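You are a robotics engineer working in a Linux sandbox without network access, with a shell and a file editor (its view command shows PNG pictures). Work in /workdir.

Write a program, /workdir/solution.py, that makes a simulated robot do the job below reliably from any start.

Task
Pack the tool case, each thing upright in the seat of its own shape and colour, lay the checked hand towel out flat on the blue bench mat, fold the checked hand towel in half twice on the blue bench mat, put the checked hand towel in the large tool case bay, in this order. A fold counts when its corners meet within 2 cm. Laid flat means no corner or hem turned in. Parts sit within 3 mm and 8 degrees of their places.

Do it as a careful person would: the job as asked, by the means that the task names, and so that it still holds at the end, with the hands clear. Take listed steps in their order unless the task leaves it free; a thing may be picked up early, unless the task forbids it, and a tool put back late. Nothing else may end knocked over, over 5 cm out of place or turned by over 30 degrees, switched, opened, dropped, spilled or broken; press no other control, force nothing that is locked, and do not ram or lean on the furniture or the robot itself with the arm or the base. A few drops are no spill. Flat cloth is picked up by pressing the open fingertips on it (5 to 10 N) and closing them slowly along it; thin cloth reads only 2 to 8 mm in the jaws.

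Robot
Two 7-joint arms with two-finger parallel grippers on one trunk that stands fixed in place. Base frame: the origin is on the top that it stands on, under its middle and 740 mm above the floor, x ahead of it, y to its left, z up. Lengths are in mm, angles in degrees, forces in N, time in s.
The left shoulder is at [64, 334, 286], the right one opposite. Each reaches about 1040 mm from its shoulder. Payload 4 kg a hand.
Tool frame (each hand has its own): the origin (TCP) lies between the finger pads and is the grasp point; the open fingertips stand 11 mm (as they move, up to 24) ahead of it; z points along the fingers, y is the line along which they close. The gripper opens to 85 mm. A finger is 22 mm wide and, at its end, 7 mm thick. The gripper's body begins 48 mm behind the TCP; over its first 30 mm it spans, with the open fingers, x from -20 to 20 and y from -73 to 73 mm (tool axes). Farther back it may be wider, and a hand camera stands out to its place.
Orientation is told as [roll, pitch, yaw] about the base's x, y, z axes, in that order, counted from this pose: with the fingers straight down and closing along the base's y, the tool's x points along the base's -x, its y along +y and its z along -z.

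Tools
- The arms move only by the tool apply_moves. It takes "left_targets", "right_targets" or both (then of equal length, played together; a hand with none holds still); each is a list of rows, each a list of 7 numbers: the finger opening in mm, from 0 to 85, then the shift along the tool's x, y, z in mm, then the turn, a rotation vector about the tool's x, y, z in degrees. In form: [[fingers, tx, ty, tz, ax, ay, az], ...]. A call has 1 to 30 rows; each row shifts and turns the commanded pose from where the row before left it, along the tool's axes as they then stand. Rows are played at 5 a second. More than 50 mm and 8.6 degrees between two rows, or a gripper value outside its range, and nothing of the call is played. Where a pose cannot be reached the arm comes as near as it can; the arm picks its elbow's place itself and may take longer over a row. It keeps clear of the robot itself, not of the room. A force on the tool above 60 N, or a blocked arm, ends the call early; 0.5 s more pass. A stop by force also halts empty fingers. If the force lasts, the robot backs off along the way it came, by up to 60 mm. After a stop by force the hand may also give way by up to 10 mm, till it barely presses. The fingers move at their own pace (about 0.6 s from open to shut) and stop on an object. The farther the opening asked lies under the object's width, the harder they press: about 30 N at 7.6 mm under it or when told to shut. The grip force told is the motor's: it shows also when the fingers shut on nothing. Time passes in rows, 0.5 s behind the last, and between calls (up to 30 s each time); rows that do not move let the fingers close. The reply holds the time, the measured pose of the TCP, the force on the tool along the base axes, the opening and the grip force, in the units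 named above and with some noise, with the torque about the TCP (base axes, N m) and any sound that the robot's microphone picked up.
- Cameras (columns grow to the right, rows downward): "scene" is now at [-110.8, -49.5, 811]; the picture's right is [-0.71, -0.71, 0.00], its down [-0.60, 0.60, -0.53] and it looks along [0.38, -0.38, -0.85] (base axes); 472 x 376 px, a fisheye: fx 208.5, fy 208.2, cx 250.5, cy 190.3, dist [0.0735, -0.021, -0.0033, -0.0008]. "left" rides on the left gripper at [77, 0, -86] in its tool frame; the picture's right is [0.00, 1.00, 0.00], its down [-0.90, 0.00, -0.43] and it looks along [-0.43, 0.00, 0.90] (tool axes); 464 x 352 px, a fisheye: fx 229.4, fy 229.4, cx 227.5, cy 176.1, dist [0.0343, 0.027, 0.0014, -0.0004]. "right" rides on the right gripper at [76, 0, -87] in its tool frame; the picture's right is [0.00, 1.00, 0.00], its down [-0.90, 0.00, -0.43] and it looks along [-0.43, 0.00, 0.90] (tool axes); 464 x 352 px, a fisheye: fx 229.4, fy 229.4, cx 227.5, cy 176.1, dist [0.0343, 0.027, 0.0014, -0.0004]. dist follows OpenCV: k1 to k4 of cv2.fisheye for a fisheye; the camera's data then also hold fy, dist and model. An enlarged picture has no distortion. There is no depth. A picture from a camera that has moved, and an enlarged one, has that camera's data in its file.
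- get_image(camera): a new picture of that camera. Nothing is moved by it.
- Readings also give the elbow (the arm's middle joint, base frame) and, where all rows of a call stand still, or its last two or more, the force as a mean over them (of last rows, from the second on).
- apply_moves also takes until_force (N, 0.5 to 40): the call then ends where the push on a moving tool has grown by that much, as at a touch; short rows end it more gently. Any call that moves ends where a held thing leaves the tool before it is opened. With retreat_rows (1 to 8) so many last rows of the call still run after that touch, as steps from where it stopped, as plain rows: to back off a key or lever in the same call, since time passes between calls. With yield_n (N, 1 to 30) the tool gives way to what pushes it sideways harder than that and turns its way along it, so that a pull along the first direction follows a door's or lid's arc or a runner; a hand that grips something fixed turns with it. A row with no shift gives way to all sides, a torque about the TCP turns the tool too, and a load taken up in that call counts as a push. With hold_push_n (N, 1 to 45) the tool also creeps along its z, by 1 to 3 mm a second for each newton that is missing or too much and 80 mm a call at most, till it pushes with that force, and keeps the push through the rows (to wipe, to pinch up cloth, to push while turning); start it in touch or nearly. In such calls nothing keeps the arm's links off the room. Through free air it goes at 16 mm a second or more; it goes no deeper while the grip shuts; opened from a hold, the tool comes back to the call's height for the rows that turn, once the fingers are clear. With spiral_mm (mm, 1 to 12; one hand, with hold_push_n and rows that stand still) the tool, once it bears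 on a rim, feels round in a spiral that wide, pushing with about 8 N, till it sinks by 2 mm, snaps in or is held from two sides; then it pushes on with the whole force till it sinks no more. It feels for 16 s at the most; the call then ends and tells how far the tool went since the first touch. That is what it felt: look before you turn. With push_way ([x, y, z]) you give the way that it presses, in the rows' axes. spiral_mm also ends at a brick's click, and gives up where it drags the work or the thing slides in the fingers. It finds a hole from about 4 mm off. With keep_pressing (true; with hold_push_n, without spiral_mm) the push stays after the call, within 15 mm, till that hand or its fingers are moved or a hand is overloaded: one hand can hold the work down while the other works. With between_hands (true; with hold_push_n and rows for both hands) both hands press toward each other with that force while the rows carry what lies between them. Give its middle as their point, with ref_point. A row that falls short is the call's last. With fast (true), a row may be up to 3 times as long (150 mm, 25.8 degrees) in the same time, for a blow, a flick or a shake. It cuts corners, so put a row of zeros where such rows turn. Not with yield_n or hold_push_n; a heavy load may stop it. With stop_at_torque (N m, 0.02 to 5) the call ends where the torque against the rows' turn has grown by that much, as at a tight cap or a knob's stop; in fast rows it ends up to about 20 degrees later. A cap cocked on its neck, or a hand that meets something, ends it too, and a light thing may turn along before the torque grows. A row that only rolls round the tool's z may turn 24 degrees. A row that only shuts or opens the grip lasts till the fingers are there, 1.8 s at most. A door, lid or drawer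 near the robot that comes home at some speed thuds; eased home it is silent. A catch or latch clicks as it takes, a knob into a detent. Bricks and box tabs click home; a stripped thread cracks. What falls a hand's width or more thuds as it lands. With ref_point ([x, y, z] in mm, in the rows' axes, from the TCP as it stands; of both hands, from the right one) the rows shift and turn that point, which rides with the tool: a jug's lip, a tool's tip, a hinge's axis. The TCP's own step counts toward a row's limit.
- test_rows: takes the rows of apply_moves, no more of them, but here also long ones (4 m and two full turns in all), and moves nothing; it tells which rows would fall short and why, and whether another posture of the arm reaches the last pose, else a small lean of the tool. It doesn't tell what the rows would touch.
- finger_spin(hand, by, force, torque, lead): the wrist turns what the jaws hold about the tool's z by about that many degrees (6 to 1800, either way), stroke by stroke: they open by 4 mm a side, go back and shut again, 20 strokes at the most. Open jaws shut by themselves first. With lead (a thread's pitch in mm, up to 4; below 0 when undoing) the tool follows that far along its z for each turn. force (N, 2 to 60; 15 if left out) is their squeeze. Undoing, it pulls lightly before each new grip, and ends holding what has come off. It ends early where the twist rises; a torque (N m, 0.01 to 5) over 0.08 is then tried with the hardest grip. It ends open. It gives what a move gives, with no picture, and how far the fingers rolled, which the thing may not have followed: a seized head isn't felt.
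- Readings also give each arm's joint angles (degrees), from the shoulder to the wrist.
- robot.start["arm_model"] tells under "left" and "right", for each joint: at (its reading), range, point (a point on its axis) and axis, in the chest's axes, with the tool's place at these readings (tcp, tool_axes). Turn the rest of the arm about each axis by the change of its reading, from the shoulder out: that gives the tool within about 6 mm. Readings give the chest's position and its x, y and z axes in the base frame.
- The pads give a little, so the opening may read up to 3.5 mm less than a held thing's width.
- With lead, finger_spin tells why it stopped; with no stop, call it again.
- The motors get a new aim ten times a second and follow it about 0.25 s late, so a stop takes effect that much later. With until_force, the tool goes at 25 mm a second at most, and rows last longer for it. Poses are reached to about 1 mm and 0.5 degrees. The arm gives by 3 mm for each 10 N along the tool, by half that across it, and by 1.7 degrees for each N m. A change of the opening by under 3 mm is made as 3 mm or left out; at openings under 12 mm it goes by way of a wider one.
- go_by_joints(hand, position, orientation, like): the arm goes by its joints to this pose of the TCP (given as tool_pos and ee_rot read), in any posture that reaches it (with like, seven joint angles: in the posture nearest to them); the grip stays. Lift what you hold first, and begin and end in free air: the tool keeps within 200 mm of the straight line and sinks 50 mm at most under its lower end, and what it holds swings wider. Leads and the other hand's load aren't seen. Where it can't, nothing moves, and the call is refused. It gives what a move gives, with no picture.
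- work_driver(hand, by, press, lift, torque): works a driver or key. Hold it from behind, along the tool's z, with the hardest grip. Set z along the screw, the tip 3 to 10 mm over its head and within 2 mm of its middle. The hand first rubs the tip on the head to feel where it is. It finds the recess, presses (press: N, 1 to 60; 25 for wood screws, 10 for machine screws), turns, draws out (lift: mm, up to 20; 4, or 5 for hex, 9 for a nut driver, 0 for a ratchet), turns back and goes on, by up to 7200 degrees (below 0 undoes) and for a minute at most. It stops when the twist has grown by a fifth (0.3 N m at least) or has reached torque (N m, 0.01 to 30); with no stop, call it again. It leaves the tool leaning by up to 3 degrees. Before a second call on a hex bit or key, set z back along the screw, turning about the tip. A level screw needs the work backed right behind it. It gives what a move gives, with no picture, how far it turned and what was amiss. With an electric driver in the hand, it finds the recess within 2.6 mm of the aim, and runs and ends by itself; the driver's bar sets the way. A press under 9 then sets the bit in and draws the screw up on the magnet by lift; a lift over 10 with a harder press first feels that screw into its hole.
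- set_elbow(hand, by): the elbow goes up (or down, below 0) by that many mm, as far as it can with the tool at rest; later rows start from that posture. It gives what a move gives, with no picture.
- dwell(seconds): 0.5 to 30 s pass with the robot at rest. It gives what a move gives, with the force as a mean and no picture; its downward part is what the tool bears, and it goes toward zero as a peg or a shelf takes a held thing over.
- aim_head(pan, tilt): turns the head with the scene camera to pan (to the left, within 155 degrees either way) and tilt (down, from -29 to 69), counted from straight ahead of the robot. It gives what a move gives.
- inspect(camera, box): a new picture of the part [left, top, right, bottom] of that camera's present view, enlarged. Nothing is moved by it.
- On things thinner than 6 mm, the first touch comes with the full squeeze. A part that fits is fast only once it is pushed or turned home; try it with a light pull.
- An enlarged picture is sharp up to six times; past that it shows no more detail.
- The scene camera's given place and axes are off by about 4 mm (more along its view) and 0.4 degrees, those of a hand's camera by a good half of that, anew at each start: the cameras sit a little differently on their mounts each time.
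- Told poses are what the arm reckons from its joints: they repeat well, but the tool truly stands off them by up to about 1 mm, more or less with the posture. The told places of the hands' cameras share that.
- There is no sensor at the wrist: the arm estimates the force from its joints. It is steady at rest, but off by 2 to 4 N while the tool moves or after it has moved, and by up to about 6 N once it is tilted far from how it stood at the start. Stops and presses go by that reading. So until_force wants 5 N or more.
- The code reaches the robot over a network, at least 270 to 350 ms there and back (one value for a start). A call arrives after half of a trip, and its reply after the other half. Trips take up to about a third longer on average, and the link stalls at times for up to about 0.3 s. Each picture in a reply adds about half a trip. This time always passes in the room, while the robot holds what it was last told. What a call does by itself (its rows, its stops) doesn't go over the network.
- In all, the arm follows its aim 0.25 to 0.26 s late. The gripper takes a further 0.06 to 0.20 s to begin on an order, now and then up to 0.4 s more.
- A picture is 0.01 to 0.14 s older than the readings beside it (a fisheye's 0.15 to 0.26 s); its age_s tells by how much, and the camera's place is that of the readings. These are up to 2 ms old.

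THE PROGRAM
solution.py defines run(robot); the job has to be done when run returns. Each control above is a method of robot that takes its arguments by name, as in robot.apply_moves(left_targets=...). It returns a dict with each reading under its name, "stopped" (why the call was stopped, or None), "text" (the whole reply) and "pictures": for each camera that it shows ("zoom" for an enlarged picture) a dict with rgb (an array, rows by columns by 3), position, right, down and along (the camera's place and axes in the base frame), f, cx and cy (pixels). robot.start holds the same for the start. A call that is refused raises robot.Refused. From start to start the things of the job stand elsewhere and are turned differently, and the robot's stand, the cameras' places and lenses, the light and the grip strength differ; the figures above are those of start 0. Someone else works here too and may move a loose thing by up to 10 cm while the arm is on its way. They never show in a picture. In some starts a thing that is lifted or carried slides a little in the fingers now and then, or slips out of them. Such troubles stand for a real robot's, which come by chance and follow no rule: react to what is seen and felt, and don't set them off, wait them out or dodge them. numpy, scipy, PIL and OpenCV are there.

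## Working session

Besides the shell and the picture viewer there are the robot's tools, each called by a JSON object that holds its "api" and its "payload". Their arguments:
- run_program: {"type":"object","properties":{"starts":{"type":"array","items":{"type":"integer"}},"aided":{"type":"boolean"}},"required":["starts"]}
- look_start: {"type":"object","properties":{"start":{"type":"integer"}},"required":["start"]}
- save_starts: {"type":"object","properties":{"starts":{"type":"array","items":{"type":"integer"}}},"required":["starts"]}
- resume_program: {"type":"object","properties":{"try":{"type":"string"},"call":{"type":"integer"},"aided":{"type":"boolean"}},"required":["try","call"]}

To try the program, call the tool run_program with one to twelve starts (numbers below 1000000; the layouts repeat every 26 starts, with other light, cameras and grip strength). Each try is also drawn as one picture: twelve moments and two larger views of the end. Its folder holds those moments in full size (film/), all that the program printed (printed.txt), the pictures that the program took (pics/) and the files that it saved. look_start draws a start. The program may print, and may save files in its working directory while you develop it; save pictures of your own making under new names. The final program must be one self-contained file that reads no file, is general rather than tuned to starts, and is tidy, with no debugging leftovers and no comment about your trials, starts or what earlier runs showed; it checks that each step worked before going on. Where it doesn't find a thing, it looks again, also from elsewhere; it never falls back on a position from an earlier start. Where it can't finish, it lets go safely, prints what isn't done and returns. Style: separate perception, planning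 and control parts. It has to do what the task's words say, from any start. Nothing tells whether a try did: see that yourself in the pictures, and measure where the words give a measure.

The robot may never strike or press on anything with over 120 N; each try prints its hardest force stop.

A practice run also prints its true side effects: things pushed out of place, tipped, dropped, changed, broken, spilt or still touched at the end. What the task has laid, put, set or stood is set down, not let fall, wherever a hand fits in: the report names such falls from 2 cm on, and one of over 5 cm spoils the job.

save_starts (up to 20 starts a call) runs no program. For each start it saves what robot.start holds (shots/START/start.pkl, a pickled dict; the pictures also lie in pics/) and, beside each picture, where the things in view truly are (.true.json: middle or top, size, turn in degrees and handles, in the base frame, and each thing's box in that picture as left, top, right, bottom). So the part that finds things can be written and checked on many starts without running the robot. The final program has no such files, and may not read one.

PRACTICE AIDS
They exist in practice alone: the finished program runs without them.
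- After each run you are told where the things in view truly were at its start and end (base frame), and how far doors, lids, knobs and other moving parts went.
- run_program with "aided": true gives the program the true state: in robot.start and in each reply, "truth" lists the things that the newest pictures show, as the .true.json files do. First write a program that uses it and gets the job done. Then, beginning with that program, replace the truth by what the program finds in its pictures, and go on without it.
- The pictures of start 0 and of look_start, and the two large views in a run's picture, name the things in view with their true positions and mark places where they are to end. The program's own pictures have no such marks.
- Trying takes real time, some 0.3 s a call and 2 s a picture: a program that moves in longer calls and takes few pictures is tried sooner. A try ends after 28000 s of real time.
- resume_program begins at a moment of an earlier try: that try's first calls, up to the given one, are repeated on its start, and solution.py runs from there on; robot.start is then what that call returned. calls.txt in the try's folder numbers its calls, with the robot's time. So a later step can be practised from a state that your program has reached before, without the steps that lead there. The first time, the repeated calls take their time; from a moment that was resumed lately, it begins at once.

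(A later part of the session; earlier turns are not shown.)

```bash
cd /workdir; cat src/a_base.py src/d_towel_see.py src/g_control.py
```

```text
"""Pack the tool case, then spread, fold and stow the checked hand towel.

All work is done in a bench frame that is found from the blue mat: it shares the
base frame's origin and z, and its first axis runs along the mat toward the case.
Lengths are in mm, angles in degrees, forces in N.
"""
from contextlib import suppress
from dataclasses import dataclass, replace
from functools import cached_property, lru_cache
from itertools import permutations

import cv2
import numpy as np
from scipy.ndimage import gaussian_filter1d, minimum_filter1d
from scipy.optimize import least_squares
from scipy.spatial.transform import Rotation


# =============================================================================
# The things of the job, and plain geometry
# =============================================================================

@dataclass(frozen=True)
class Kind:
    """A part: its footprint, its heights and how it and its seat look."""
    name: str
    length: float
    width: float
    body: float          # height of the body that the fingers can hold
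    height: float        # height with knob, posts or prongs
    coloured_from: float  # the part shows its own colour from this height up
    hue: float = None    # None for white and grey things
    spread: float = 13   # how far the hue strays with the light
    round: bool = False
    posts: bool = False  # gold posts on top


KINDS = (
    Kind("meter battery", 46, 26, 17, 17, 0, hue=268, spread=24),
    Kind("tape roll", 50, 50, 19, 19, 0, hue=230, round=True),
    Kind("flux tin", 38, 38, 22, 22, 16, hue=30, spread=14, round=True),
    Kind("fuse carton", 46, 26, 24, 24, 0, hue=128, spread=36),
    Kind("aerial splitter", 52, 30, 18, 28, 17, posts=True),
    Kind("solder reel", 28, 28, 30, 30, 28, hue=359, spread=16, round=True),
    Kind("signal finder", 82, 52, 28, 34, 0, hue=53, spread=15),
    Kind("power adaptor", 68, 40, 30, 46, 29),
)

MAT = Kind("bench mat", 456, 336, 3, 3, 0, hue=209)
CASE = Kind("tool case", 330, 250, 36, 36, 0)
CASE_FLOOR, CASE_WALL, BAY_LENGTH = 5.0, 5.0, 172.0
RIM_TOP, RIM_PLAY = 15.0, 1.5


def unit(angle):
    angle = np.radians(angle)
    return np.stack([np.cos(angle), np.sin(angle)], -1)


def heading(vector):
    return np.degrees(np.arctan2(vector[..., 1], vector[..., 0]))


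def wrap(angle, period=360.0):
    return (angle + period / 2) % period - period / 2


def turned(points, angle):
    """Points in the plane, turned about the origin; both arguments broadcast."""
    c, s = np.cos(np.radians(angle)), np.sin(np.radians(angle))
    x, y = points[..., 0], points[..., 1]
    return np.stack([c * x - s * y, s * x + c * y], -1)


def norm(vectors):
    return np.linalg.norm(vectors, axis=-1)


def at_height(points, z):
    points = np.asarray(points, float)
    return np.concatenate([points, np.broadcast_to(z, points.shape[:-1])[..., None]], -1)


def about_z(angle):
    return Rotation.from_euler("z", angle, degrees=True).as_matrix()


@dataclass(eq=False)
class Placed:
    """Where a part or its seat is: middle, direction of its length, height of its foot."""
    kind: Kind
    at: np.ndarray
    yaw: float = 0.0
    foot: float = 0.0
    score: float = 0.0

    def outward(self, points):
        """From the thing's own axes to the bench's."""
        return self.at + turned(np.asarray(points, float), self.yaw)

    def inward(self, points):
        return turned(points - self.at, -self.yaw)

    def beyond(self, points):
        """How far points in the plane lie outside the footprint; below 0 inside."""
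        local = self.inward(points)
        if self.kind.round:
            return norm(local) - self.kind.length / 2
        over = np.abs(local) - np.array([self.kind.length, self.kind.width]) / 2
        return norm(np.maximum(over, 0)) + np.minimum(over.max(-1), 0)


def outline(kind, count=64):
    """Points round a part's footprint, with their outward normals."""
    if kind.round:
        normals = unit(np.arange(count) * 360.0 / count)
        return normals * kind.length / 2, normals
    half = np.array([kind.length, kind.width]) / 2
    points, normals = [], []
    for axis in (0, 1):
        share = half[1 - axis] / half.sum()
        along = np.linspace(-1, 1, max(4, round(count * share / 2))) * (half[1 - axis] - 3)
        for sign in (-1, 1):
            normal = np.eye(2)[axis] * sign
            points.append(normal * half + np.outer(along, np.eye(2)[1 - axis]))
            normals.append(np.tile(normal, (len(along), 1)))
    return np.vstack(points), np.vstack(normals)


@dataclass(frozen=True, eq=False)
class Pose:
    """A hand's pose and opening.

    psi is the way that the hand's camera looks; it is not wrapped, so it also tells how
    far the wrist is wound. lean is the way and the angle of the fingers off straight down.
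    """
    at: np.ndarray
    psi: float
    lean: np.ndarray = (0.0, 0.0)
    grip: float = 85.0

    @staticmethod
    def of(vector):
        return Pose(vector[:3], vector[3], vector[4:6], vector[6])

    @staticmethod
    def by_tips(point, z, psi, lean=(0.0, 0.0), grip=0.0):
        """The pose that has the middle of the fingertips over a point, at this height."""
        return Pose(at_height(point, z), psi, np.array(lean, float), grip).backed(tip_reach(grip))

    def tips(self):
        return self.backed(-tip_reach(self.grip)).at

    def vector(self):
        return np.array([*self.at, self.psi, *self.lean, self.grip], float)

    def axes(self):
        tilt = Rotation.from_rotvec([self.lean[1], -self.lean[0], 0], degrees=True).as_matrix()
        return tilt @ about_z(self.psi) @ FINGERS_DOWN

    def but(self, z=None, **changes):
        pose = replace(self, **changes)
        return pose if z is None else replace(pose, at=at_height(pose.at[:2], z))

    def shifted(self, x=0.0, y=0.0, z=0.0):
        return self.but(at=np.add(self.at, [x, y, z]))

    def backed(self, distance):
        return self.but(at=self.at - distance * self.axes()[:, 2])

    def carried(self, source, target, turn):
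        """The pose that takes what is held from one foot point to another, upright."""
        return self.but(at=target + about_z(turn) @ (self.at - source), psi=self.psi + turn,
                        lean=turned(np.asarray(self.lean, float), turn))


HANDS = ("left", "right")
FINGERS_DOWN = np.diag([-1.0, 1.0, -1.0])
HAND_CAMERA = np.array([75.7, 0.0, -86.2])


def tip_reach(opening):
    """How far the fingertips stand ahead of the TCP: they swing forward as they close."""
    return 11 + 0.93 * (np.sqrt(57.15 ** 2 - (opening / 2 - 5) ** 2) - 43.1)


# =============================================================================
# Perception: the towel
# =============================================================================

TOWEL_LENGTH, TOWEL_WIDTH, STRIPE = 393.0, 271.0, 8.0
TOWEL_DIAGONAL = float(np.hypot(TOWEL_LENGTH, TOWEL_WIDTH))
ALONG, ACROSS = np.eye(2)


def redness(rgb):
    return np.log(rgb[..., 0] + 12) - np.log(rgb[..., 1] + 12)


def towel_mask(plan, mat):
    """The largest patch of red checks, with the pale stripes between and beside them."""
    rgb = plan.blur(plan.rgb, 0.6 * plan.step)
    red = plan.opened((hue_likeness(rgb, 0, 17, 0.4) > 0.5) & plan.seen, 3)
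    near = cv2.dilate(red.astype(np.uint8), plan.disc(2 * STRIPE + 4)) > 0
    pink = redness(rgb) > max(redness(plan.view.bench).item(), 0.0) + 0.1
    on_mat = (mat.beyond(plan.grid) < -4) & (chroma(rgb)[..., 0] > -0.2)
    mask = plan.closed(red | plan.opened(near & (pink | on_mat) & plan.seen, 4), 1.6 * STRIPE)
    patches = plan.blobs(mask, 1500)
    return plan.filled(patches[0]) if patches else None


@dataclass(eq=False)
class Tip:
    """A point of the towel's outline, the two sides that run from it, and how like hems they are."""
    at: np.ndarray
    sides: np.ndarray
    hems: np.ndarray

    @property
    def inward(self):
        return unit(heading(self.sides.sum(0)))

    @property
    def angle(self):
        return np.degrees(np.arccos(np.clip(self.sides[0] @ self.sides[1], -1, 1)))

    @property
    def sure(self):
        """0 to 1: how likely this is a corner of the towel and not of a fold."""
        square = ramp(abs(self.angle - 88), 35, 12)
        return float(max(self.hems.min() * (0.6 + 0.4 * square), 0.45 * self.hems.max() * ramp(self.angle, 100, 65)))


class Cloth:
    """The towel as it is seen from above."""

    def __init__(self, plan, mask):
        self.plan, self.mask = plan, mask
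        ring = plan.blobs(mask, 0)[0]
        ring = ring if cv2.contourArea(ring.astype(np.float32), True) > 0 else ring[::-1]
        ring = gaussian_filter1d(ring, 1.5 / plan.step, axis=0, mode="wrap")
        run = np.r_[0, np.cumsum(norm(np.diff(ring, axis=0)))]
        self.outline = np.stack([np.interp(np.arange(0, run[-1], 2.0), run, column) for column in ring.T], -1)
        self.middle = plan.grid[mask].mean(0)
        self.spread = area(self.outline) / (TOWEL_LENGTH * TOWEL_WIDTH)
        around = cv2.dilate(mask.astype(np.uint8), plan.disc(3 * plan.step)) > 0
        self.whole = plan.seen[around].all() and around[1:-1, 1:-1].sum() == around.sum()

    @staticmethod
    def find(view, middle, size, mat, z=8.0):
        plan = Plan(view, middle, size, z, float(np.clip(size / 500, 1.0, 3.0)))
        mask = towel_mask(plan, mat)
        return None if mask is None else Cloth(plan, mask)

    def covers(self, points):
        return self.plan.sample(self.mask, points) > 0.5

    def corners(self, way):
        """The corners of an outline with four straight sides, anticlockwise; the first side runs about this way."""
        middle, _, _, yaw = rectangle(self.outline)
        yaw = heading(way) + wrap(yaw - heading(way), 90)
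        lines = []
        for quarter in range(4):
            x, y = turned(self.outline - middle, -yaw - 90 * quarter).T
            side = self.outline[(np.abs(x) < 0.85 * x.max()) & (y < 0.6 * y.min())]
            lines.append(cv2.fitLine(side.astype(np.float32), cv2.DIST_L1, 0, 0.01, 0.01).reshape(2, 2))
        return np.array([point + way * np.linalg.solve(np.stack([way, -other_way], 1), other - point)[0]
                         for (way, point), (other_way, other) in zip(lines, np.roll(lines, 1, 0))], float)

    def depth_to_edge(self, near, inward):
        """How far inward of a point the outline is met; None where it isn't to be seen."""
        depths = np.arange(-50.0, 50.0, 0.5)
        lines = near + np.outer(depths, inward) + np.arange(-8, 9, 2)[:, None, None] * turned(inward, 90)
        on, seen = self.covers(lines), self.plan.sample(self.plan.seen, lines) > 0.5
        found = [depths[first] for first, row in zip(on.argmax(1), seen) if first > 8 and row[first - 8]]
        return np.median(found) if len(found) >= 5 else None

    def turned_in(self, corner):
        """How far the outline stays short of a corner."""
        return norm(self.outline - corner).min()

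    def long_sides(self):
        """The ends of both long sides of a towel that is all but spread; the cloth lies to the left of each."""
        if self.spread < 0.84:
            return []
        corners = self.corners(unit(rectangle(self.outline)[3]))
        sides = np.stack([unit(heading(np.roll(corners, step, 0) - corners)) for step in (1, -1)], 1)
        tips = [Tip(corner, pair, np.ones(2)) for corner, pair in zip(corners, sides)]
        return [tips[:2], tips[2:]]

    def neatness(self, a, b):
        """Up to 3: how straight and full a long side is, and how square its corners are."""
        sure = sum(max((tip.sure for tip in self.tips if norm(tip.at - end.at) < 18), default=0.0) for end in (a, b))
        short = abs(norm(b.at - a.at) - TOWEL_LENGTH) / 20 + (self.turned_in(a.at) + self.turned_in(b.at)) / 15
        return sure + self.hem_between(a.at, b.at, a.sides[1]) - short

    def lies_flat(self):
        """Whether the outline is the towel's full rectangle, with no corner or hem turned in."""
        if self.spread < 0.95:
            return False
        corners = self.corners(ALONG)
        short = [TOWEL_LENGTH, TOWEL_WIDTH] - norm(np.roll(corners, -1, 0) - corners).reshape(2, 2)
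        return bool(np.all(short < [13, 5])) and max(self.turned_in(corner) for corner in corners) < 16

    def lies_folded(self, length, width):
        """Whether the outline is a filled rectangle of about this size."""
        corners = self.corners(ALONG)
        sides = norm(np.roll(corners, -1, 0) - corners).reshape(2, 2)
        over = sides[:, np.argsort(-sides.sum(0))] - [length, width]
        return bool(np.all((over > -22) & (over < 22))) and area(self.outline) > 0.93 * area(corners)

    def lies_on(self, mat):
        return mat.beyond(self.outline).max() < 0

    @cached_property
    def stripes(self):
        """The slope of the pattern at each cell; none at the outline."""
        plan = self.plan
        smooth = plan.blur(redness(plan.rgb), 1.3)
        inner = cv2.erode(self.mask.astype(np.uint8), plan.disc(7))
        return np.dstack(np.gradient(smooth)[::-1]) * inner[..., None]

    def runs_with_stripes(self, points, way):
        """0 to 1: whether the stripes at these points run this way, as they do beside a hem."""
        slopes = self.plan.sample(self.stripes, points).reshape(-1, 2)
        weight, off = norm(slopes) ** 2, wrap(heading(slopes) - heading(way) - 90, 180)
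        return float(ramp(weight @ np.exp(-(off / 14) ** 2) / (weight.sum() + 1e-6), 0.1, 0.3))

    def hem_between(self, start, end, inward):
        """How much of the way between two points the stripes run along it."""
        line = np.linspace(start, end, 120)
        band = line + np.arange(4.0, 34.0, 2.0)[:, None, None] * inward
        return np.mean([self.runs_with_stripes(part, end - start) for part in np.split(band, 6, axis=1)])

    @cached_property
    def tips(self):
        ring, count = self.outline, len(self.outline)
        back, ahead = np.roll(ring, 13, 0) - ring, np.roll(ring, -13, 0) - ring
        angle = (heading(back) - heading(ahead)) % 360
        tips = []
        for index in np.flatnonzero((angle < 132) & (angle == minimum_filter1d(angle, 17, mode="wrap"))):
            sides, hems = [], []
            for sign in (-1, 1):
                side = ring[(index + sign * np.arange(3, 22)) % count]
                way = unit(heading(side[-7:].mean(0) - side[:7].mean(0)))
                inside = side + np.arange(4.0, 28.0, 1.5)[:, None, None] * turned(way, 90 * sign)
                sides.append(way)
                hems.append(self.runs_with_stripes(inside, way))
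            tips.append(Tip(ring[index], np.array(sides), np.array(hems)))
        return tips


# =============================================================================
# Control: arms and cameras
# =============================================================================

class Trouble(Exception):
    """A step didn't work out."""


class Arms:
    """Moves the hands to poses in the bench frame, and takes their cameras' pictures."""

    def __init__(self, robot):
        self.robot, self.state = robot, robot.start
        self.grip = {hand: 85.0 for hand in HANDS}
        self.camera_error = {hand: np.zeros(6) for hand in HANDS}
        self.cameras = {}
        self.set_frame(0.0)

    def set_frame(self, yaw):
        self.frame = about_z(yaw)
        start = self.robot.start
        chest = (np.array(start["chest position"]) @ self.frame, self.frame.T @ np.array(start["chest axes"]).T)
        self.reach = {hand: Reach(start["arm_model"][hand], *chest) for hand in HANDS}
        self.psi = {}

    def pose(self, hand):
        """The hand's measured pose, with the opening that it was last told."""
        turn = Rotation.from_euler("xyz", self.state[hand + "_ee_rot"], degrees=True).as_matrix()
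        axes = self.frame.T @ turn @ FINGERS_DOWN
        lean = unit(heading(axes[:2, 2])) * np.degrees(np.arccos(np.clip(-axes[2, 2], -1, 1)))
        pose = Pose(np.array(self.state[hand + "_tool_pos"]) @ self.frame, 0.0, lean, self.grip[hand])
        spin = FINGERS_DOWN @ pose.axes().T @ axes @ FINGERS_DOWN
        pose = pose.but(psi=heading(spin[:2, 0]))
        if hand not in self.psi:
            return self.reach[hand].unwound(pose)
        return pose.but(psi=self.psi[hand] + wrap(pose.psi - self.psi[hand]))

    def width(self, hand):
        return self.state[hand + "_gripper_width"]

    def force(self, hand):
        return np.array(self.state[hand + "_contact_force"]) @ self.frame

    def _steps(self, paths, step, turn):
        """Waypoints cut into rows that both hands play together, each list led by the present pose."""
        lines = {hand: [self.pose(hand).vector()] for hand in paths}
        for targets in zip(*paths.values()):
            changes = {hand: target.vector() - lines[hand][-1] for hand, target in zip(paths, targets)}
            count = max(max(norm(c[:3]) / step, (abs(c[3]) + norm(c[4:6])) / turn) for c in changes.values())
            count = max(1, int(np.ceil(count - 0.03)))
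            for hand, change in changes.items():
                lines[hand] += list(lines[hand][-1] + np.outer(np.arange(1, count + 1) / count, change))
        return {hand: [Pose.of(vector) for vector in line] for hand, line in lines.items()}

    @staticmethod
    def _rows(poses):
        rows = []
        for before, after in zip(poses, poses[1:]):
            axes = before.axes()
            turn = Rotation.from_matrix(axes.T @ after.axes()).as_rotvec(degrees=True)
            rows.append([float(x) for x in (np.clip(after.grip, 0, 85), *((after.at - before.at) @ axes), *turn)])
        return rows

    def move(self, paths, step=45.0, **options):
        """Play each hand's list of poses; False if the move was stopped on the way."""
        lines = self._steps(paths, step, 8.0)
        count = len(next(iter(lines.values()))) - 1
        for first in range(0, count, 30):
            chunk = {hand: line[first:first + 31] for hand, line in lines.items()}
            self.state = self.robot.apply_moves(
                **{hand + "_targets": self._rows(poses) for hand, poses in chunk.items()}, **options)
            for hand, poses in chunk.items():
                self.grip[hand], self.psi[hand] = poses[-1].grip, poses[len(poses) // 2].psi
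            if self.state["stopped"]:
                return False
        return True

    def go(self, paths, step=45.0):
        """A move through free air."""
        if not self.move(paths, step):
            raise Trouble(f"a move was stopped: {self.state['stopped']}")

    def rest(self):
        self.state = self.robot.dwell(seconds=0.5)

    def settle(self, hand, pose):
        """Go to a pose, and once more if the hand comes to rest beside it."""
        for _ in range(3):
            self.go({hand: [pose]}, 25.0)
            now = self.pose(hand)
            if norm((now.at - pose.at)[:2]) < 0.8 and abs(now.psi - pose.psi) < 1:
                break

    def raise_elbow(self, hand):
        """Undo the sideways drift of the elbow that long ways leave behind."""
        if abs(self.state[hand + "_joint angles"][2]) > 25:
            with suppress(self.robot.Refused):
                self.state = self.robot.set_elbow(hand=hand, by=150)

    def tuck_left_elbow(self):
        """Swing the left elbow toward the middle, away from the wall that it drifts to."""
        joints = list(self.state["left_joint angles"])
        if joints[2] < 3:
            joints[2] += 2.6 * (12 - joints[2])
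            with suppress(self.robot.Refused):
                self.state = self.robot.go_by_joints(hand="left", position=self.state["left_tool_pos"],
                                                     orientation=self.state["left_ee_rot"], like=joints)

    def can(self, paths):
        lines = self._steps(paths, 400.0, 45.0)
        try:
            reply = self.robot.test_rows(**{hand + "_targets": self._rows(line) for hand, line in lines.items()})
        except self.robot.Refused:
            return False
        return "fall short" not in reply["text"]

    def _view(self, picture, camera):
        axes = self.frame.T @ np.array([picture["right"], picture["down"], picture["along"]], float).T
        if camera not in HANDS:
            return View(picture, np.array(picture["position"]) @ self.frame, axes)
        pose = self.pose(camera)
        solids = [pose.at + solid @ pose.axes().T for solid in hand_solids(round(self.width(camera)))[:5]]
        view = View(picture, pose.at + pose.axes() @ HAND_CAMERA, axes, solids)
        return view.corrected(self.camera_error[camera])

    def wide_view(self, camera):
        self.rest()
        view = self._view(self.robot.get_image(camera=camera)["pictures"][camera], camera)
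        if camera in HANDS:
            self.cameras[camera] = (view.picture, self.pose(camera).axes().T @ view.axes)
        return view

    def camera_at(self, hand, pose):
        """The hand's camera as it would stand at a pose."""
        if hand not in self.cameras:
            self.wide_view(hand)
        picture, axes = self.cameras[hand]
        return View(picture, pose.at + pose.axes() @ HAND_CAMERA, pose.axes() @ axes)

    def close_view(self, hand, middle, radius, z=0.0):
        """An enlarged picture of a circle on the bench."""
        camera = self.camera_at(hand, self.pose(hand))
        size = np.array(camera.picture["rgb"].shape[1::-1])
        pixels = np.clip(camera.pixels(at_height(middle + radius * unit(np.arange(0, 360, 30)), z)), 0, size)
        side = np.clip(np.ptp(pixels, axis=0).max(), 60, 320)
        corner = np.clip((pixels.min(0) + pixels.max(0) - side) / 2, 0, size - side)
        box = [int(x) for x in (*corner, *(corner + side))]
        self.rest()
        return self._view(self.robot.inspect(camera=hand, box=box)["pictures"]["zoom"], hand)
```

```bash
cd /workdir; cat src/h_pack.py src/e_plan.py
```

```text
# =============================================================================
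# The job: finding the way round the bench, and packing the case
# =============================================================================

class Bench:
    """What has been seen on the bench. The right hand works at the case."""

    def __init__(self, arms):
        self.arms = arms
        self.mat = self.case = None

    def find_mat(self):
        for pan in (None, -45, 0, -90, 45, 90):
            if pan is not None:
                self.arms.robot.aim_head(pan=pan, tilt=55)
            view = self.arms.wide_view("scene")
            mat = find_large(view, MAT, (0, 0), 2000)
            if mat:
                mat = fit_thing(view, mat, 10.0, 4.0)
                yaw = mat.yaw + (180 if mat.at @ unit(mat.yaw) < 0 else 0)
                self.arms.set_frame(yaw)
                self.mat = replace(mat, at=turned(mat.at, -yaw), yaw=0.0)
                return
        raise Trouble("the blue mat is not to be seen")

    def park(self, hand):
        """Draw a hand back, high up before its shoulder."""
        arms, reach = self.arms, self.arms.reach[hand]
        spot = at_height(reach.shoulder[:2] + (260, 20 if hand == "left" else -30), 330)
        if norm(arms.pose(hand).at - spot) > 10:
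            arms.go({hand: over(arms.pose(hand), reach.unwound(Pose(spot, 180.0, grip=arms.grip[hand])), 100)})
        arms.raise_elbow(hand)

    def go_to_look(self, spot, z, psi=180.0, hand="right"):
        """Bring the hand's camera to look down on a spot; False if it can't get there."""
        arms, reach = self.arms, self.arms.reach[hand]
        pose = reach.eased(reach.unwound(Pose(at_height(spot, z), psi, grip=arms.grip[hand])))
        path = over(arms.pose(hand), pose)
        if not arms.can({hand: path}):
            return False
        arms.go({hand: path})
        arms.raise_elbow(hand)
        return True

    def find_case(self):
        """Find the case and its seats; seeing them from all sides also shows how the camera sits."""
        arms = self.arms
        for offset in ((300, -75), (450, -75), (300, 75), (0, -200)):
            if not self.go_to_look(self.mat.outward(offset), 330, 270):
                continue
            view = arms.wide_view("right")
            body = find_large(view, CASE, view.position[:2], 1000)
            seats = find_seats(view, body) if body else {}
            if len(seats) >= 3:
                break
        else:
            raise Trouble("the tool case is not to be seen")
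        overview, middle = view, np.mean([seat.at for seat in seats.values()], 0)
        seats.update(find_seats(arms.close_view("right", middle, 160, CASE_FLOOR), body))
        sights = []
        for offset, z, psi in (((0, 0), 150, 270), ((-25, 60), 110, 190), ((-25, -60), 110, 170), ((0, 0), 150, 90)):
            if self.go_to_look(middle + offset, z, psi):
                view = arms.close_view("right", middle + offset, z, CASE_FLOOR)
                sights.append((view, {kind: fit_seat(view, seat, 6.0) for kind, seat in seats.items()
                                      if shows_seat(view, seat)}))
        error, middles = mount_error(sights)
        arms.camera_error["right"] = error
        overview = overview.corrected(error)
        self.mat = fit_thing(overview, self.mat, 15.0, 2.5)
        self.case = Case(fit_thing(overview, body, 15.0, 4.0),
                         {kind: replace(seats[kind], at=at) for kind, at in middles.items()})

    def find_case_again(self):
        """Look where the case has got to."""
        case = self.case
        if not self.go_to_look(case.body.at - (110, 40), 330, 270):
            raise Trouble("the case is out of reach")
        view = self.arms.wide_view("right")
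        body = find_large(view, CASE, case.body.at, 700)
        if not body:
            raise Trouble("the case is not to be seen")
        body = fit_thing(view, body, 15.0, 4.0)
        case.body = replace(body, yaw=case.body.yaw + wrap(body.yaw - case.body.yaw, 180))
        seats = [seat for kind, seat in find_seats(view, body).items()
                 if kind in case.layout and norm(seat.at - case.seat(kind).at) < 15]
        if seats:
            case.follow(seats)

    def foot_at(self, point):
        if self.case.body.beyond(point) < 0:
            return CASE_FLOOR
        return MAT.height if self.mat.beyond(point) < 0 else 0.0


class Packer:
    """Packs the parts into their seats, one by one, and checks each."""

    def __init__(self, bench):
        self.bench, self.arms, self.reach = bench, bench.arms, bench.arms.reach["right"]
        self.loose, self.packed = {}, set()

    def run(self):
        wanted = [kind for kind in KINDS if kind in self.bench.case.layout]
        tries = dict.fromkeys(wanted, 0)
        self.search(wanted)
        while True:
            left = [kind for kind in wanted if kind not in self.packed and tries[kind] < 7]
            if not left:
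                return [kind for kind in KINDS if kind not in self.packed]
            kind = min(left, key=lambda kind: self.awkwardness(kind) + 2 * tries[kind])
            tries[kind] += 1
            try:
                self.pack(kind)
            except Trouble as trouble:
                print(f"{kind.name}: {trouble}")
                self.let_go()

    # ---- looking for parts

    def search_spots(self):
        """Lines of spots along the bench, from the case toward the robot."""
        mat, case = self.bench.mat, self.bench.case.body
        far = mat.inward(case.at)[0] + CASE.length / 2 - 70
        spots = [mat.outward([x, y]) for y in (-MAT.width / 2 - 65, -70, 90)
                 for x in np.arange(far, -MAT.length / 2, -165)]
        return [spot for spot in spots if spot[0] > self.reach.shoulder[0] + 100]

    def search(self, kinds, near=None):
        """Look along the bench, or outward from a place, till these parts are found."""
        for kind in kinds:
            self.loose.pop(kind, None)
        spots = self.search_spots()
        if near is not None:
            spots = [near] + sorted(spots, key=lambda spot: norm(spot - near))
        for spot in spots:
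            if all(kind in self.loose and self.loose[kind].score > 0.55 for kind in kinds):
                return
            if self.bench.go_to_look(spot, 200):
                self.note_parts(self.arms.close_view("right", spot, 140), kinds, spot, 340)

    def note_parts(self, view, kinds, spot, size):
        def ruled_out(part):
            seat = self.bench.case.seat(part.kind)
            taken = [other for other in self.things_but(part.kind) if other.kind.hue is not None
                     or other.kind in self.packed or other.score > part.score]
            return norm(part.at - seat.at) < 12 or any(other.beyond(part.at) < 5 for other in taken)

        for kind in sorted(kinds, key=lambda kind: kind.hue is None):
            part = find_part(view, kind, spot, size, self.bench.foot_at, ruled_out)
            if part and (kind not in self.loose or part.score > self.loose[kind].score):
                self.loose[kind] = part

    # ---- choosing what to do

    def things_but(self, kind):
        case = self.bench.case
        parts = [*self.loose.values(), *map(case.seat, self.packed)]
        return [part for part in parts if part.kind is not kind] + case.walls()

    def awkwardness(self, kind):
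        """Low parts go first, so that the fingers pass over them later; hemmed-in ones wait."""
        if kind not in self.loose:
            return 30.0
        ways = grips(self.loose[kind], self.things_but(kind), self.reach)
        return 0.7 * KINDS.index(kind) + (ways[0].cost if ways else 25.0)

    def resting_place(self, kind):
        """A free spot on the mat, where a part can be gripped anew."""
        things = self.things_but(kind)
        return max((Placed(kind, self.bench.mat.outward([x, y]), 0.0, MAT.height) for x in (150, 60) for y in (-40, 40)),
                   key=lambda spot: min(70.0, *(thing.beyond(spot.at) for thing in things)))

    def plan(self, part):
        """The best transfer that the arm can make: to the seat, or else to the mat for a new grip."""
        things = self.things_but(part.kind)
        ways = grips(part, things, self.reach)
        found = transfers(ways, self.bench.case.seat(part.kind), things, self.reach, True)[:8]
        found += [replace(way, cost=way.cost + 3)
                  for way in transfers(ways, self.resting_place(part.kind), things, self.reach, False)[:14]]
        for transfer in sorted(found, key=lambda way: way.cost):
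            grip = transfer.grip.pose
            path = over(self.arms.pose("right"), grip.backed(85)) + [grip] + carry_path(transfer, things)
            if self.arms.can({"right": path + [transfer.pose()]}):
                return transfer
        raise Trouble("no grip is in reach")

    # ---- doing it

    def pack(self, kind):
        if kind not in self.loose:
            self.search([kind])
        self.arms.raise_elbow("right")
        transfer = self.approach(kind)
        self.take(transfer)
        if not transfer.seated:
            self.lower(transfer)
            return self.release(transfer)
        aimed = self.aim_at_seat(transfer)
        if aimed and self.insert(aimed):
            self.release(aimed)
            return self.check(aimed)
        self.put_by(transfer)
        self.bench.find_case_again()
        raise Trouble("it didn't go into its seat")

    def approach(self, kind):
        """Stand over the part, and make sure that it is still where it was."""
        for _ in range(5):
            if kind not in self.loose:
                raise Trouble("it is not to be seen")
            part = self.loose[kind]
            transfer = self.plan(part)
            self.arms.go({"right": over(self.arms.pose("right"), transfer.grip.pose.backed(85).but(grip=85))})
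            view = self.arms.close_view("right", part.at, kind.length / 2 + 35, part.foot + kind.body)
            seen = find_part(view, kind, part.at, kind.length + 70, lambda at: part.foot)
            if not seen:
                self.search([kind], near=part.at)
                continue
            self.loose[kind] = seen
            turn = 0.0 if kind.round else wrap(seen.yaw - part.yaw, 180)
            if norm(seen.at - part.at) < 8 and abs(turn) < 6:
                return replace(transfer, grip=transfer.grip.moved_to(seen), turn=transfer.turn - turn)
        raise Trouble("it doesn't stay in one place")

    def take(self, transfer):
        arms, grip = self.arms, transfer.grip
        arms.settle("right", grip.pose.shifted(z=grip.part.kind.height + 4))
        if not arms.move({"right": [grip.pose]}, 4.0, until_force=12):
            raise Trouble("the fingers came down on something")
        arms.go({"right": [grip.holding()] * 2})
        if not -6 < arms.width("right") - grip.width < 2:
            raise Trouble("the fingers did not close on it as they should")
        path = carry_path(transfer, self.things_but(grip.part.kind))
        arms.go({"right": path}, 35.0)
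        self.still_holding(transfer)

    def still_holding(self, transfer):
        if self.arms.width("right") < transfer.grip.width - 7:
            raise Trouble("it slipped out")

    def aim_at_seat(self, transfer):
        """The transfer as it has to be for the seat that is now seen, or None."""
        seat = transfer.place
        view = self.arms.close_view("right", seat.at, seat.kind.length / 2 + 25, CASE_FLOOR)
        seen = fit_seat(view, seat, 6.0, 4.0)
        if seen.score < 0.35:
            return None
        self.bench.case.follow([seen])
        turn = 0.0 if seat.kind.round else seen.yaw - seat.yaw
        return replace(transfer, place=seen, turn=transfer.turn + turn)

    def lower(self, transfer):
        """Bring the part down till it touches; tells how far above its place that was."""
        arms, pose = self.arms, transfer.pose()
        near = pose.shifted(z=RIM_TOP - CASE_FLOOR + 7)
        if norm((arms.pose("right").at - pose.at)[:2]) > 5:
            arms.go({"right": [pose.but(z=max(arms.pose("right").at[2], near.at[2]))]}, 25.0)
        arms.settle("right", near)
        self.still_holding(transfer)
        arms.move({"right": [pose.shifted(z=-1.0)]}, 1.8, until_force=7)
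        self.still_holding(transfer)
        return arms.pose("right").at[2] - pose.at[2]

    def insert(self, transfer):
        """Lower the part to the floor of its seat, feeling for the way past the rim."""
        psi = transfer.pose().psi
        for shift in ((0, 0), (1.8, 0), (-1.8, 0), (0, 1.5), (0, -1.5), (3.6, 0), (-3.6, 0)):
            place = replace(transfer.place, at=transfer.place.at + turned(np.array(shift, float), psi))
            short = self.lower(replace(transfer, place=place))
            if not 6 < short < 12:
                return short < 3
            self.arms.go({"right": [self.arms.pose("right").shifted(z=6)]})
        return False

    def release(self, transfer):
        opened = self.arms.pose("right").but(grip=transfer.grip.width + 6)
        self.arms.go({"right": [opened, opened, opened.shifted(z=45)]}, 15.0)
        self.loose[transfer.place.kind] = transfer.place

    def put_by(self, transfer):
        """Stand the part that is held on the mat."""
        spot = self.resting_place(transfer.place.kind)
        aside = replace(transfer, place=replace(spot, yaw=transfer.place.yaw), seated=False)
        high = transfer.pose().at[2] + 55
        self.arms.go({"right": [self.arms.pose("right").but(z=high), aside.pose().but(z=high),
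                                aside.pose().shifted(z=25)]}, 30.0)
        self.lower(aside)
        self.release(aside)

    def check(self, transfer):
        place, kind = transfer.place, transfer.place.kind
        self.arms.go({"right": [transfer.pose().backed(85).but(grip=85)]})
        view = self.arms.close_view("right", place.at, kind.length / 2 + 25, place.foot + kind.body)
        seen = fit_thing(view, place, 8.0, 10.0, RIM_TOP)
        if seen.score < 0.3 or norm(seen.at - place.at) > 3.5 or abs(seen.yaw - place.yaw) > 6:
            self.loose[kind] = replace(seen, foot=CASE_FLOOR + 3)
            raise Trouble("it doesn't sit in its seat")
        del self.loose[kind]
        self.packed.add(kind)

    def let_go(self):
        pose = self.arms.pose("right")
        opened = pose.but(grip=min(85.0, self.arms.width("right") + 10))
        self.arms.move({"right": [opened, opened.but(z=max(pose.at[2], 110))]}, 25.0)
        self.arms.move({"right": [self.arms.pose("right").but(grip=85)]})


# =============================================================================
# Planning: reach, room for the fingers, and grips on the parts
# =============================================================================

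class Reach:
    """A quick guess of what an arm reaches, from its shoulder, its links and its wrist."""

    def __init__(self, model, chest_position, chest_axes):
        points = np.array(model["point"], float)
        self.shoulder = chest_position + chest_axes @ np.r_[points[0, :2], points[1, 2]]
        self.hand_length = norm(np.array(model["tcp"]) - points[5])
        upper, fore = norm(points[3] - points[1]), norm(points[5] - points[3])
        self.longest = upper + fore
        self.shortest = np.sqrt(upper ** 2 + fore ** 2 + 2 * upper * fore * unit(model["range"][3][1])[0])

    def wrist(self, pose):
        return pose.backed(self.hand_length).at - self.shoulder

    def spare(self, pose):
        """How far the wrist stays from the nearest and farthest that it can be."""
        distance = norm(self.wrist(pose))
        return min(distance - self.shortest, self.longest - distance)

    def winding(self, pose):
        """The last joint's angle, about; it stops short of half a turn either way."""
        return pose.psi - 180 - heading(self.wrist(pose))

    def unwound(self, pose):
        return pose.but(psi=pose.psi - 360 * np.round(self.winding(pose) / 360))

    def eased(self, pose, spare=25.0):
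        """The pose with as little more lean as brings it well into reach."""
        outward = unit(heading(pose.at[:2] - self.shoulder[:2]))
        far = norm(self.wrist(pose)) > (self.shortest + self.longest) / 2
        for lean in np.arange(0.0, 50.0, 2.0):
            eased = pose.but(lean=pose.lean + outward * (lean if far else -lean))
            if self.spare(eased) >= spare:
                break
        return eased


@lru_cache(maxsize=64)
def hand_solids(opening):
    """Points round each pad, each finger's links, the gripper's body and the camera, in the tool's axes."""
    def finger(side, rises):
        return np.array([(x * (11 if rise < 35 else 20), side * (opening / 2 + out), tip_reach(opening) - rise)
                         for rise in rises for x in (-1, 0, 1) for out in (0, np.interp(rise, (15, 48), (7.5, 31)))])

    def across(*places):
        return np.array([(x, y, z) for x, z in places for y in (-35, 0, 35)], float)

    return ([finger(side, rises) for side in (-1, 1) for rises in ((0, 8, 15), (15, 23, 31, 40, 48, 62))]
            + [across((-20, -48), (20, -48), (-38, -80), (38, -80)), across((60, -70), (92, -80))])


def clearance(pose, things):
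    """The least gap between the hand and upright things, and between its body and the bench."""
    local = np.vstack(hand_solids(pose.grip))
    points = pose.at + local @ pose.axes().T
    least = points[local[:, 2] < -20, 2].min() - MAT.height - 5
    for thing in things:
        beside, above = thing.beyond(points[:, :2]), points[:, 2] - thing.foot - thing.kind.height
        least = min(least, np.maximum(beside, above).min())
    return least


@dataclass(eq=False)
class Grip:
    """A way to take a part: the hand's pose at it, open, and the part's width between the fingers."""
    part: Placed
    pose: Pose
    width: float
    cost: float = 0.0

    def holding(self):
        return self.pose.but(grip=self.width - 10.0)

    def at(self, place, turn):
        """The holding pose that stands the part on a place, turned by that much."""
        return self.holding().carried(at_height(self.part.at, self.part.foot),
                                      at_height(place.at, place.foot), turn)

    def moved_to(self, part):
        turn = 0.0 if part.kind.round else wrap(part.yaw - self.part.yaw, 180)
        return replace(self, part=part, pose=self.at(part, turn).but(grip=self.pose.grip))


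@dataclass(eq=False)
class Transfer:
    """A grip, and the place and turn with which the part is set down."""
    grip: Grip
    place: Placed
    turn: float
    cost: float
    seated: bool

    def pose(self):
        return self.grip.at(self.place, self.turn)


def tight(gap, wanted):
    return max(0.0, wanted - gap) / wanted


def arm_cost(reach, pose):
    """What speaks against a pose; infinite where the arm would not get there."""
    spare, winding = min(reach.spare(pose), reach.spare(pose.shifted(z=50))), abs(reach.winding(pose))
    if spare < 5 or winding > 168:
        return np.inf
    return 3 * tight(spare, 35) ** 2 + 2 * ramp(winding, 120, 168) + winding / 400


def grips(part, things, reach):
    """Ways to take a part with the pads flat on its sides, the best first."""
    kind = part.kind
    if kind.round:
        sides = [(psi, kind.width) for psi in np.arange(0.0, 360.0, 15.0)]
    else:
        sides = [(part.yaw + quarter * 90, kind.length if quarter % 2 else kind.width) for quarter in range(4)]
    found = []
    for psi, width in sides:
        if width > 70:
            continue
        tip_height = np.clip(kind.body - 10, 8.5, 11.5)
        for lean in (0, -10, 10, -20, 20, -32, 32, -45, -55):
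            upright = Pose(np.zeros(3), psi, lean * unit(psi))
            fingers, dip = upright.axes()[:, 2], 11 * abs(unit(lean)[1])
            tip = at_height(part.at + 8 * fingers[:2], part.foot + tip_height + dip * (1 - ramp(abs(lean), 0, 150)))
            pose = reach.unwound(upright.but(at=tip - tip_reach(width) * fingers))
            cost = arm_cost(reach, pose) + (lean / 30) ** 2 + 0.3 * (width > kind.width)
            if cost == np.inf:
                continue
            for play in (7.0, 5.0, 3.5):
                pose = pose.but(grip=min(85.0, width + 2 * play))
                gap = clearance(pose, things)
                if gap >= play:
                    break
            if gap >= 1.0:
                found.append(Grip(part, pose, width, cost + 5 * tight(min(gap, play), 6) ** 2))
    return sorted(found, key=lambda grip: grip.cost)


def transfers(ways, place, things, reach, seated):
    """Ways to stand a part on a place with one of these grips, the best first."""
    found = []
    for grip in ways[:24]:
        part = grip.part
        turns = np.arange(-180.0, 181.0, 15.0) if part.kind.round else \
            wrap(place.yaw - part.yaw, 180) + np.array([-180.0, 0.0, 180.0])
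        rated = [(arm_cost(reach, grip.at(place, turn)) + abs(turn) / 300, turn) for turn in turns]
        for cost, turn in sorted(pair for pair in rated if pair[0] < np.inf)[:8]:
            gap = clearance(grip.at(place, turn).but(grip=grip.width + 6), things)
            if gap >= 1.0:
                found.append(Transfer(grip, place, turn, grip.cost + cost + 4 * tight(gap, 6) ** 2, seated))
    return sorted(found, key=lambda transfer: transfer.cost)


def carry_path(transfer, things):
    """From the lift to a hover from which the camera looks straight down on the place, past the part."""
    grip, part, place = transfer.grip, transfer.grip.part, transfer.place
    ahead = unit(transfer.pose().psi) * (part.kind.length / 2 + 36)
    shares = np.linspace(0, 1, 3 + int(abs(transfer.turn) / 25))
    line = part.at + np.outer(np.linspace(0, 1, 30), place.at + ahead - part.at)
    below = [thing.foot + thing.kind.height for thing in things
             if thing.beyond(line).min() < part.kind.length / 2 + 40]
    height = max(below + [MAT.height + 10]) + 9
    return [grip.at(Placed(part.kind, part.at + share * (place.at + ahead - part.at), foot=height),
                    share * transfer.turn) for share in shares]


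def over(start, end, height=100.0):
    """A path that keeps the fingers above the things on the bench."""
    path = [start.but(z=height)] if start.at[2] < height - 25 else []
    return path + ([end.but(z=height), end] if end.at[2] < height - 25 else [end])
```

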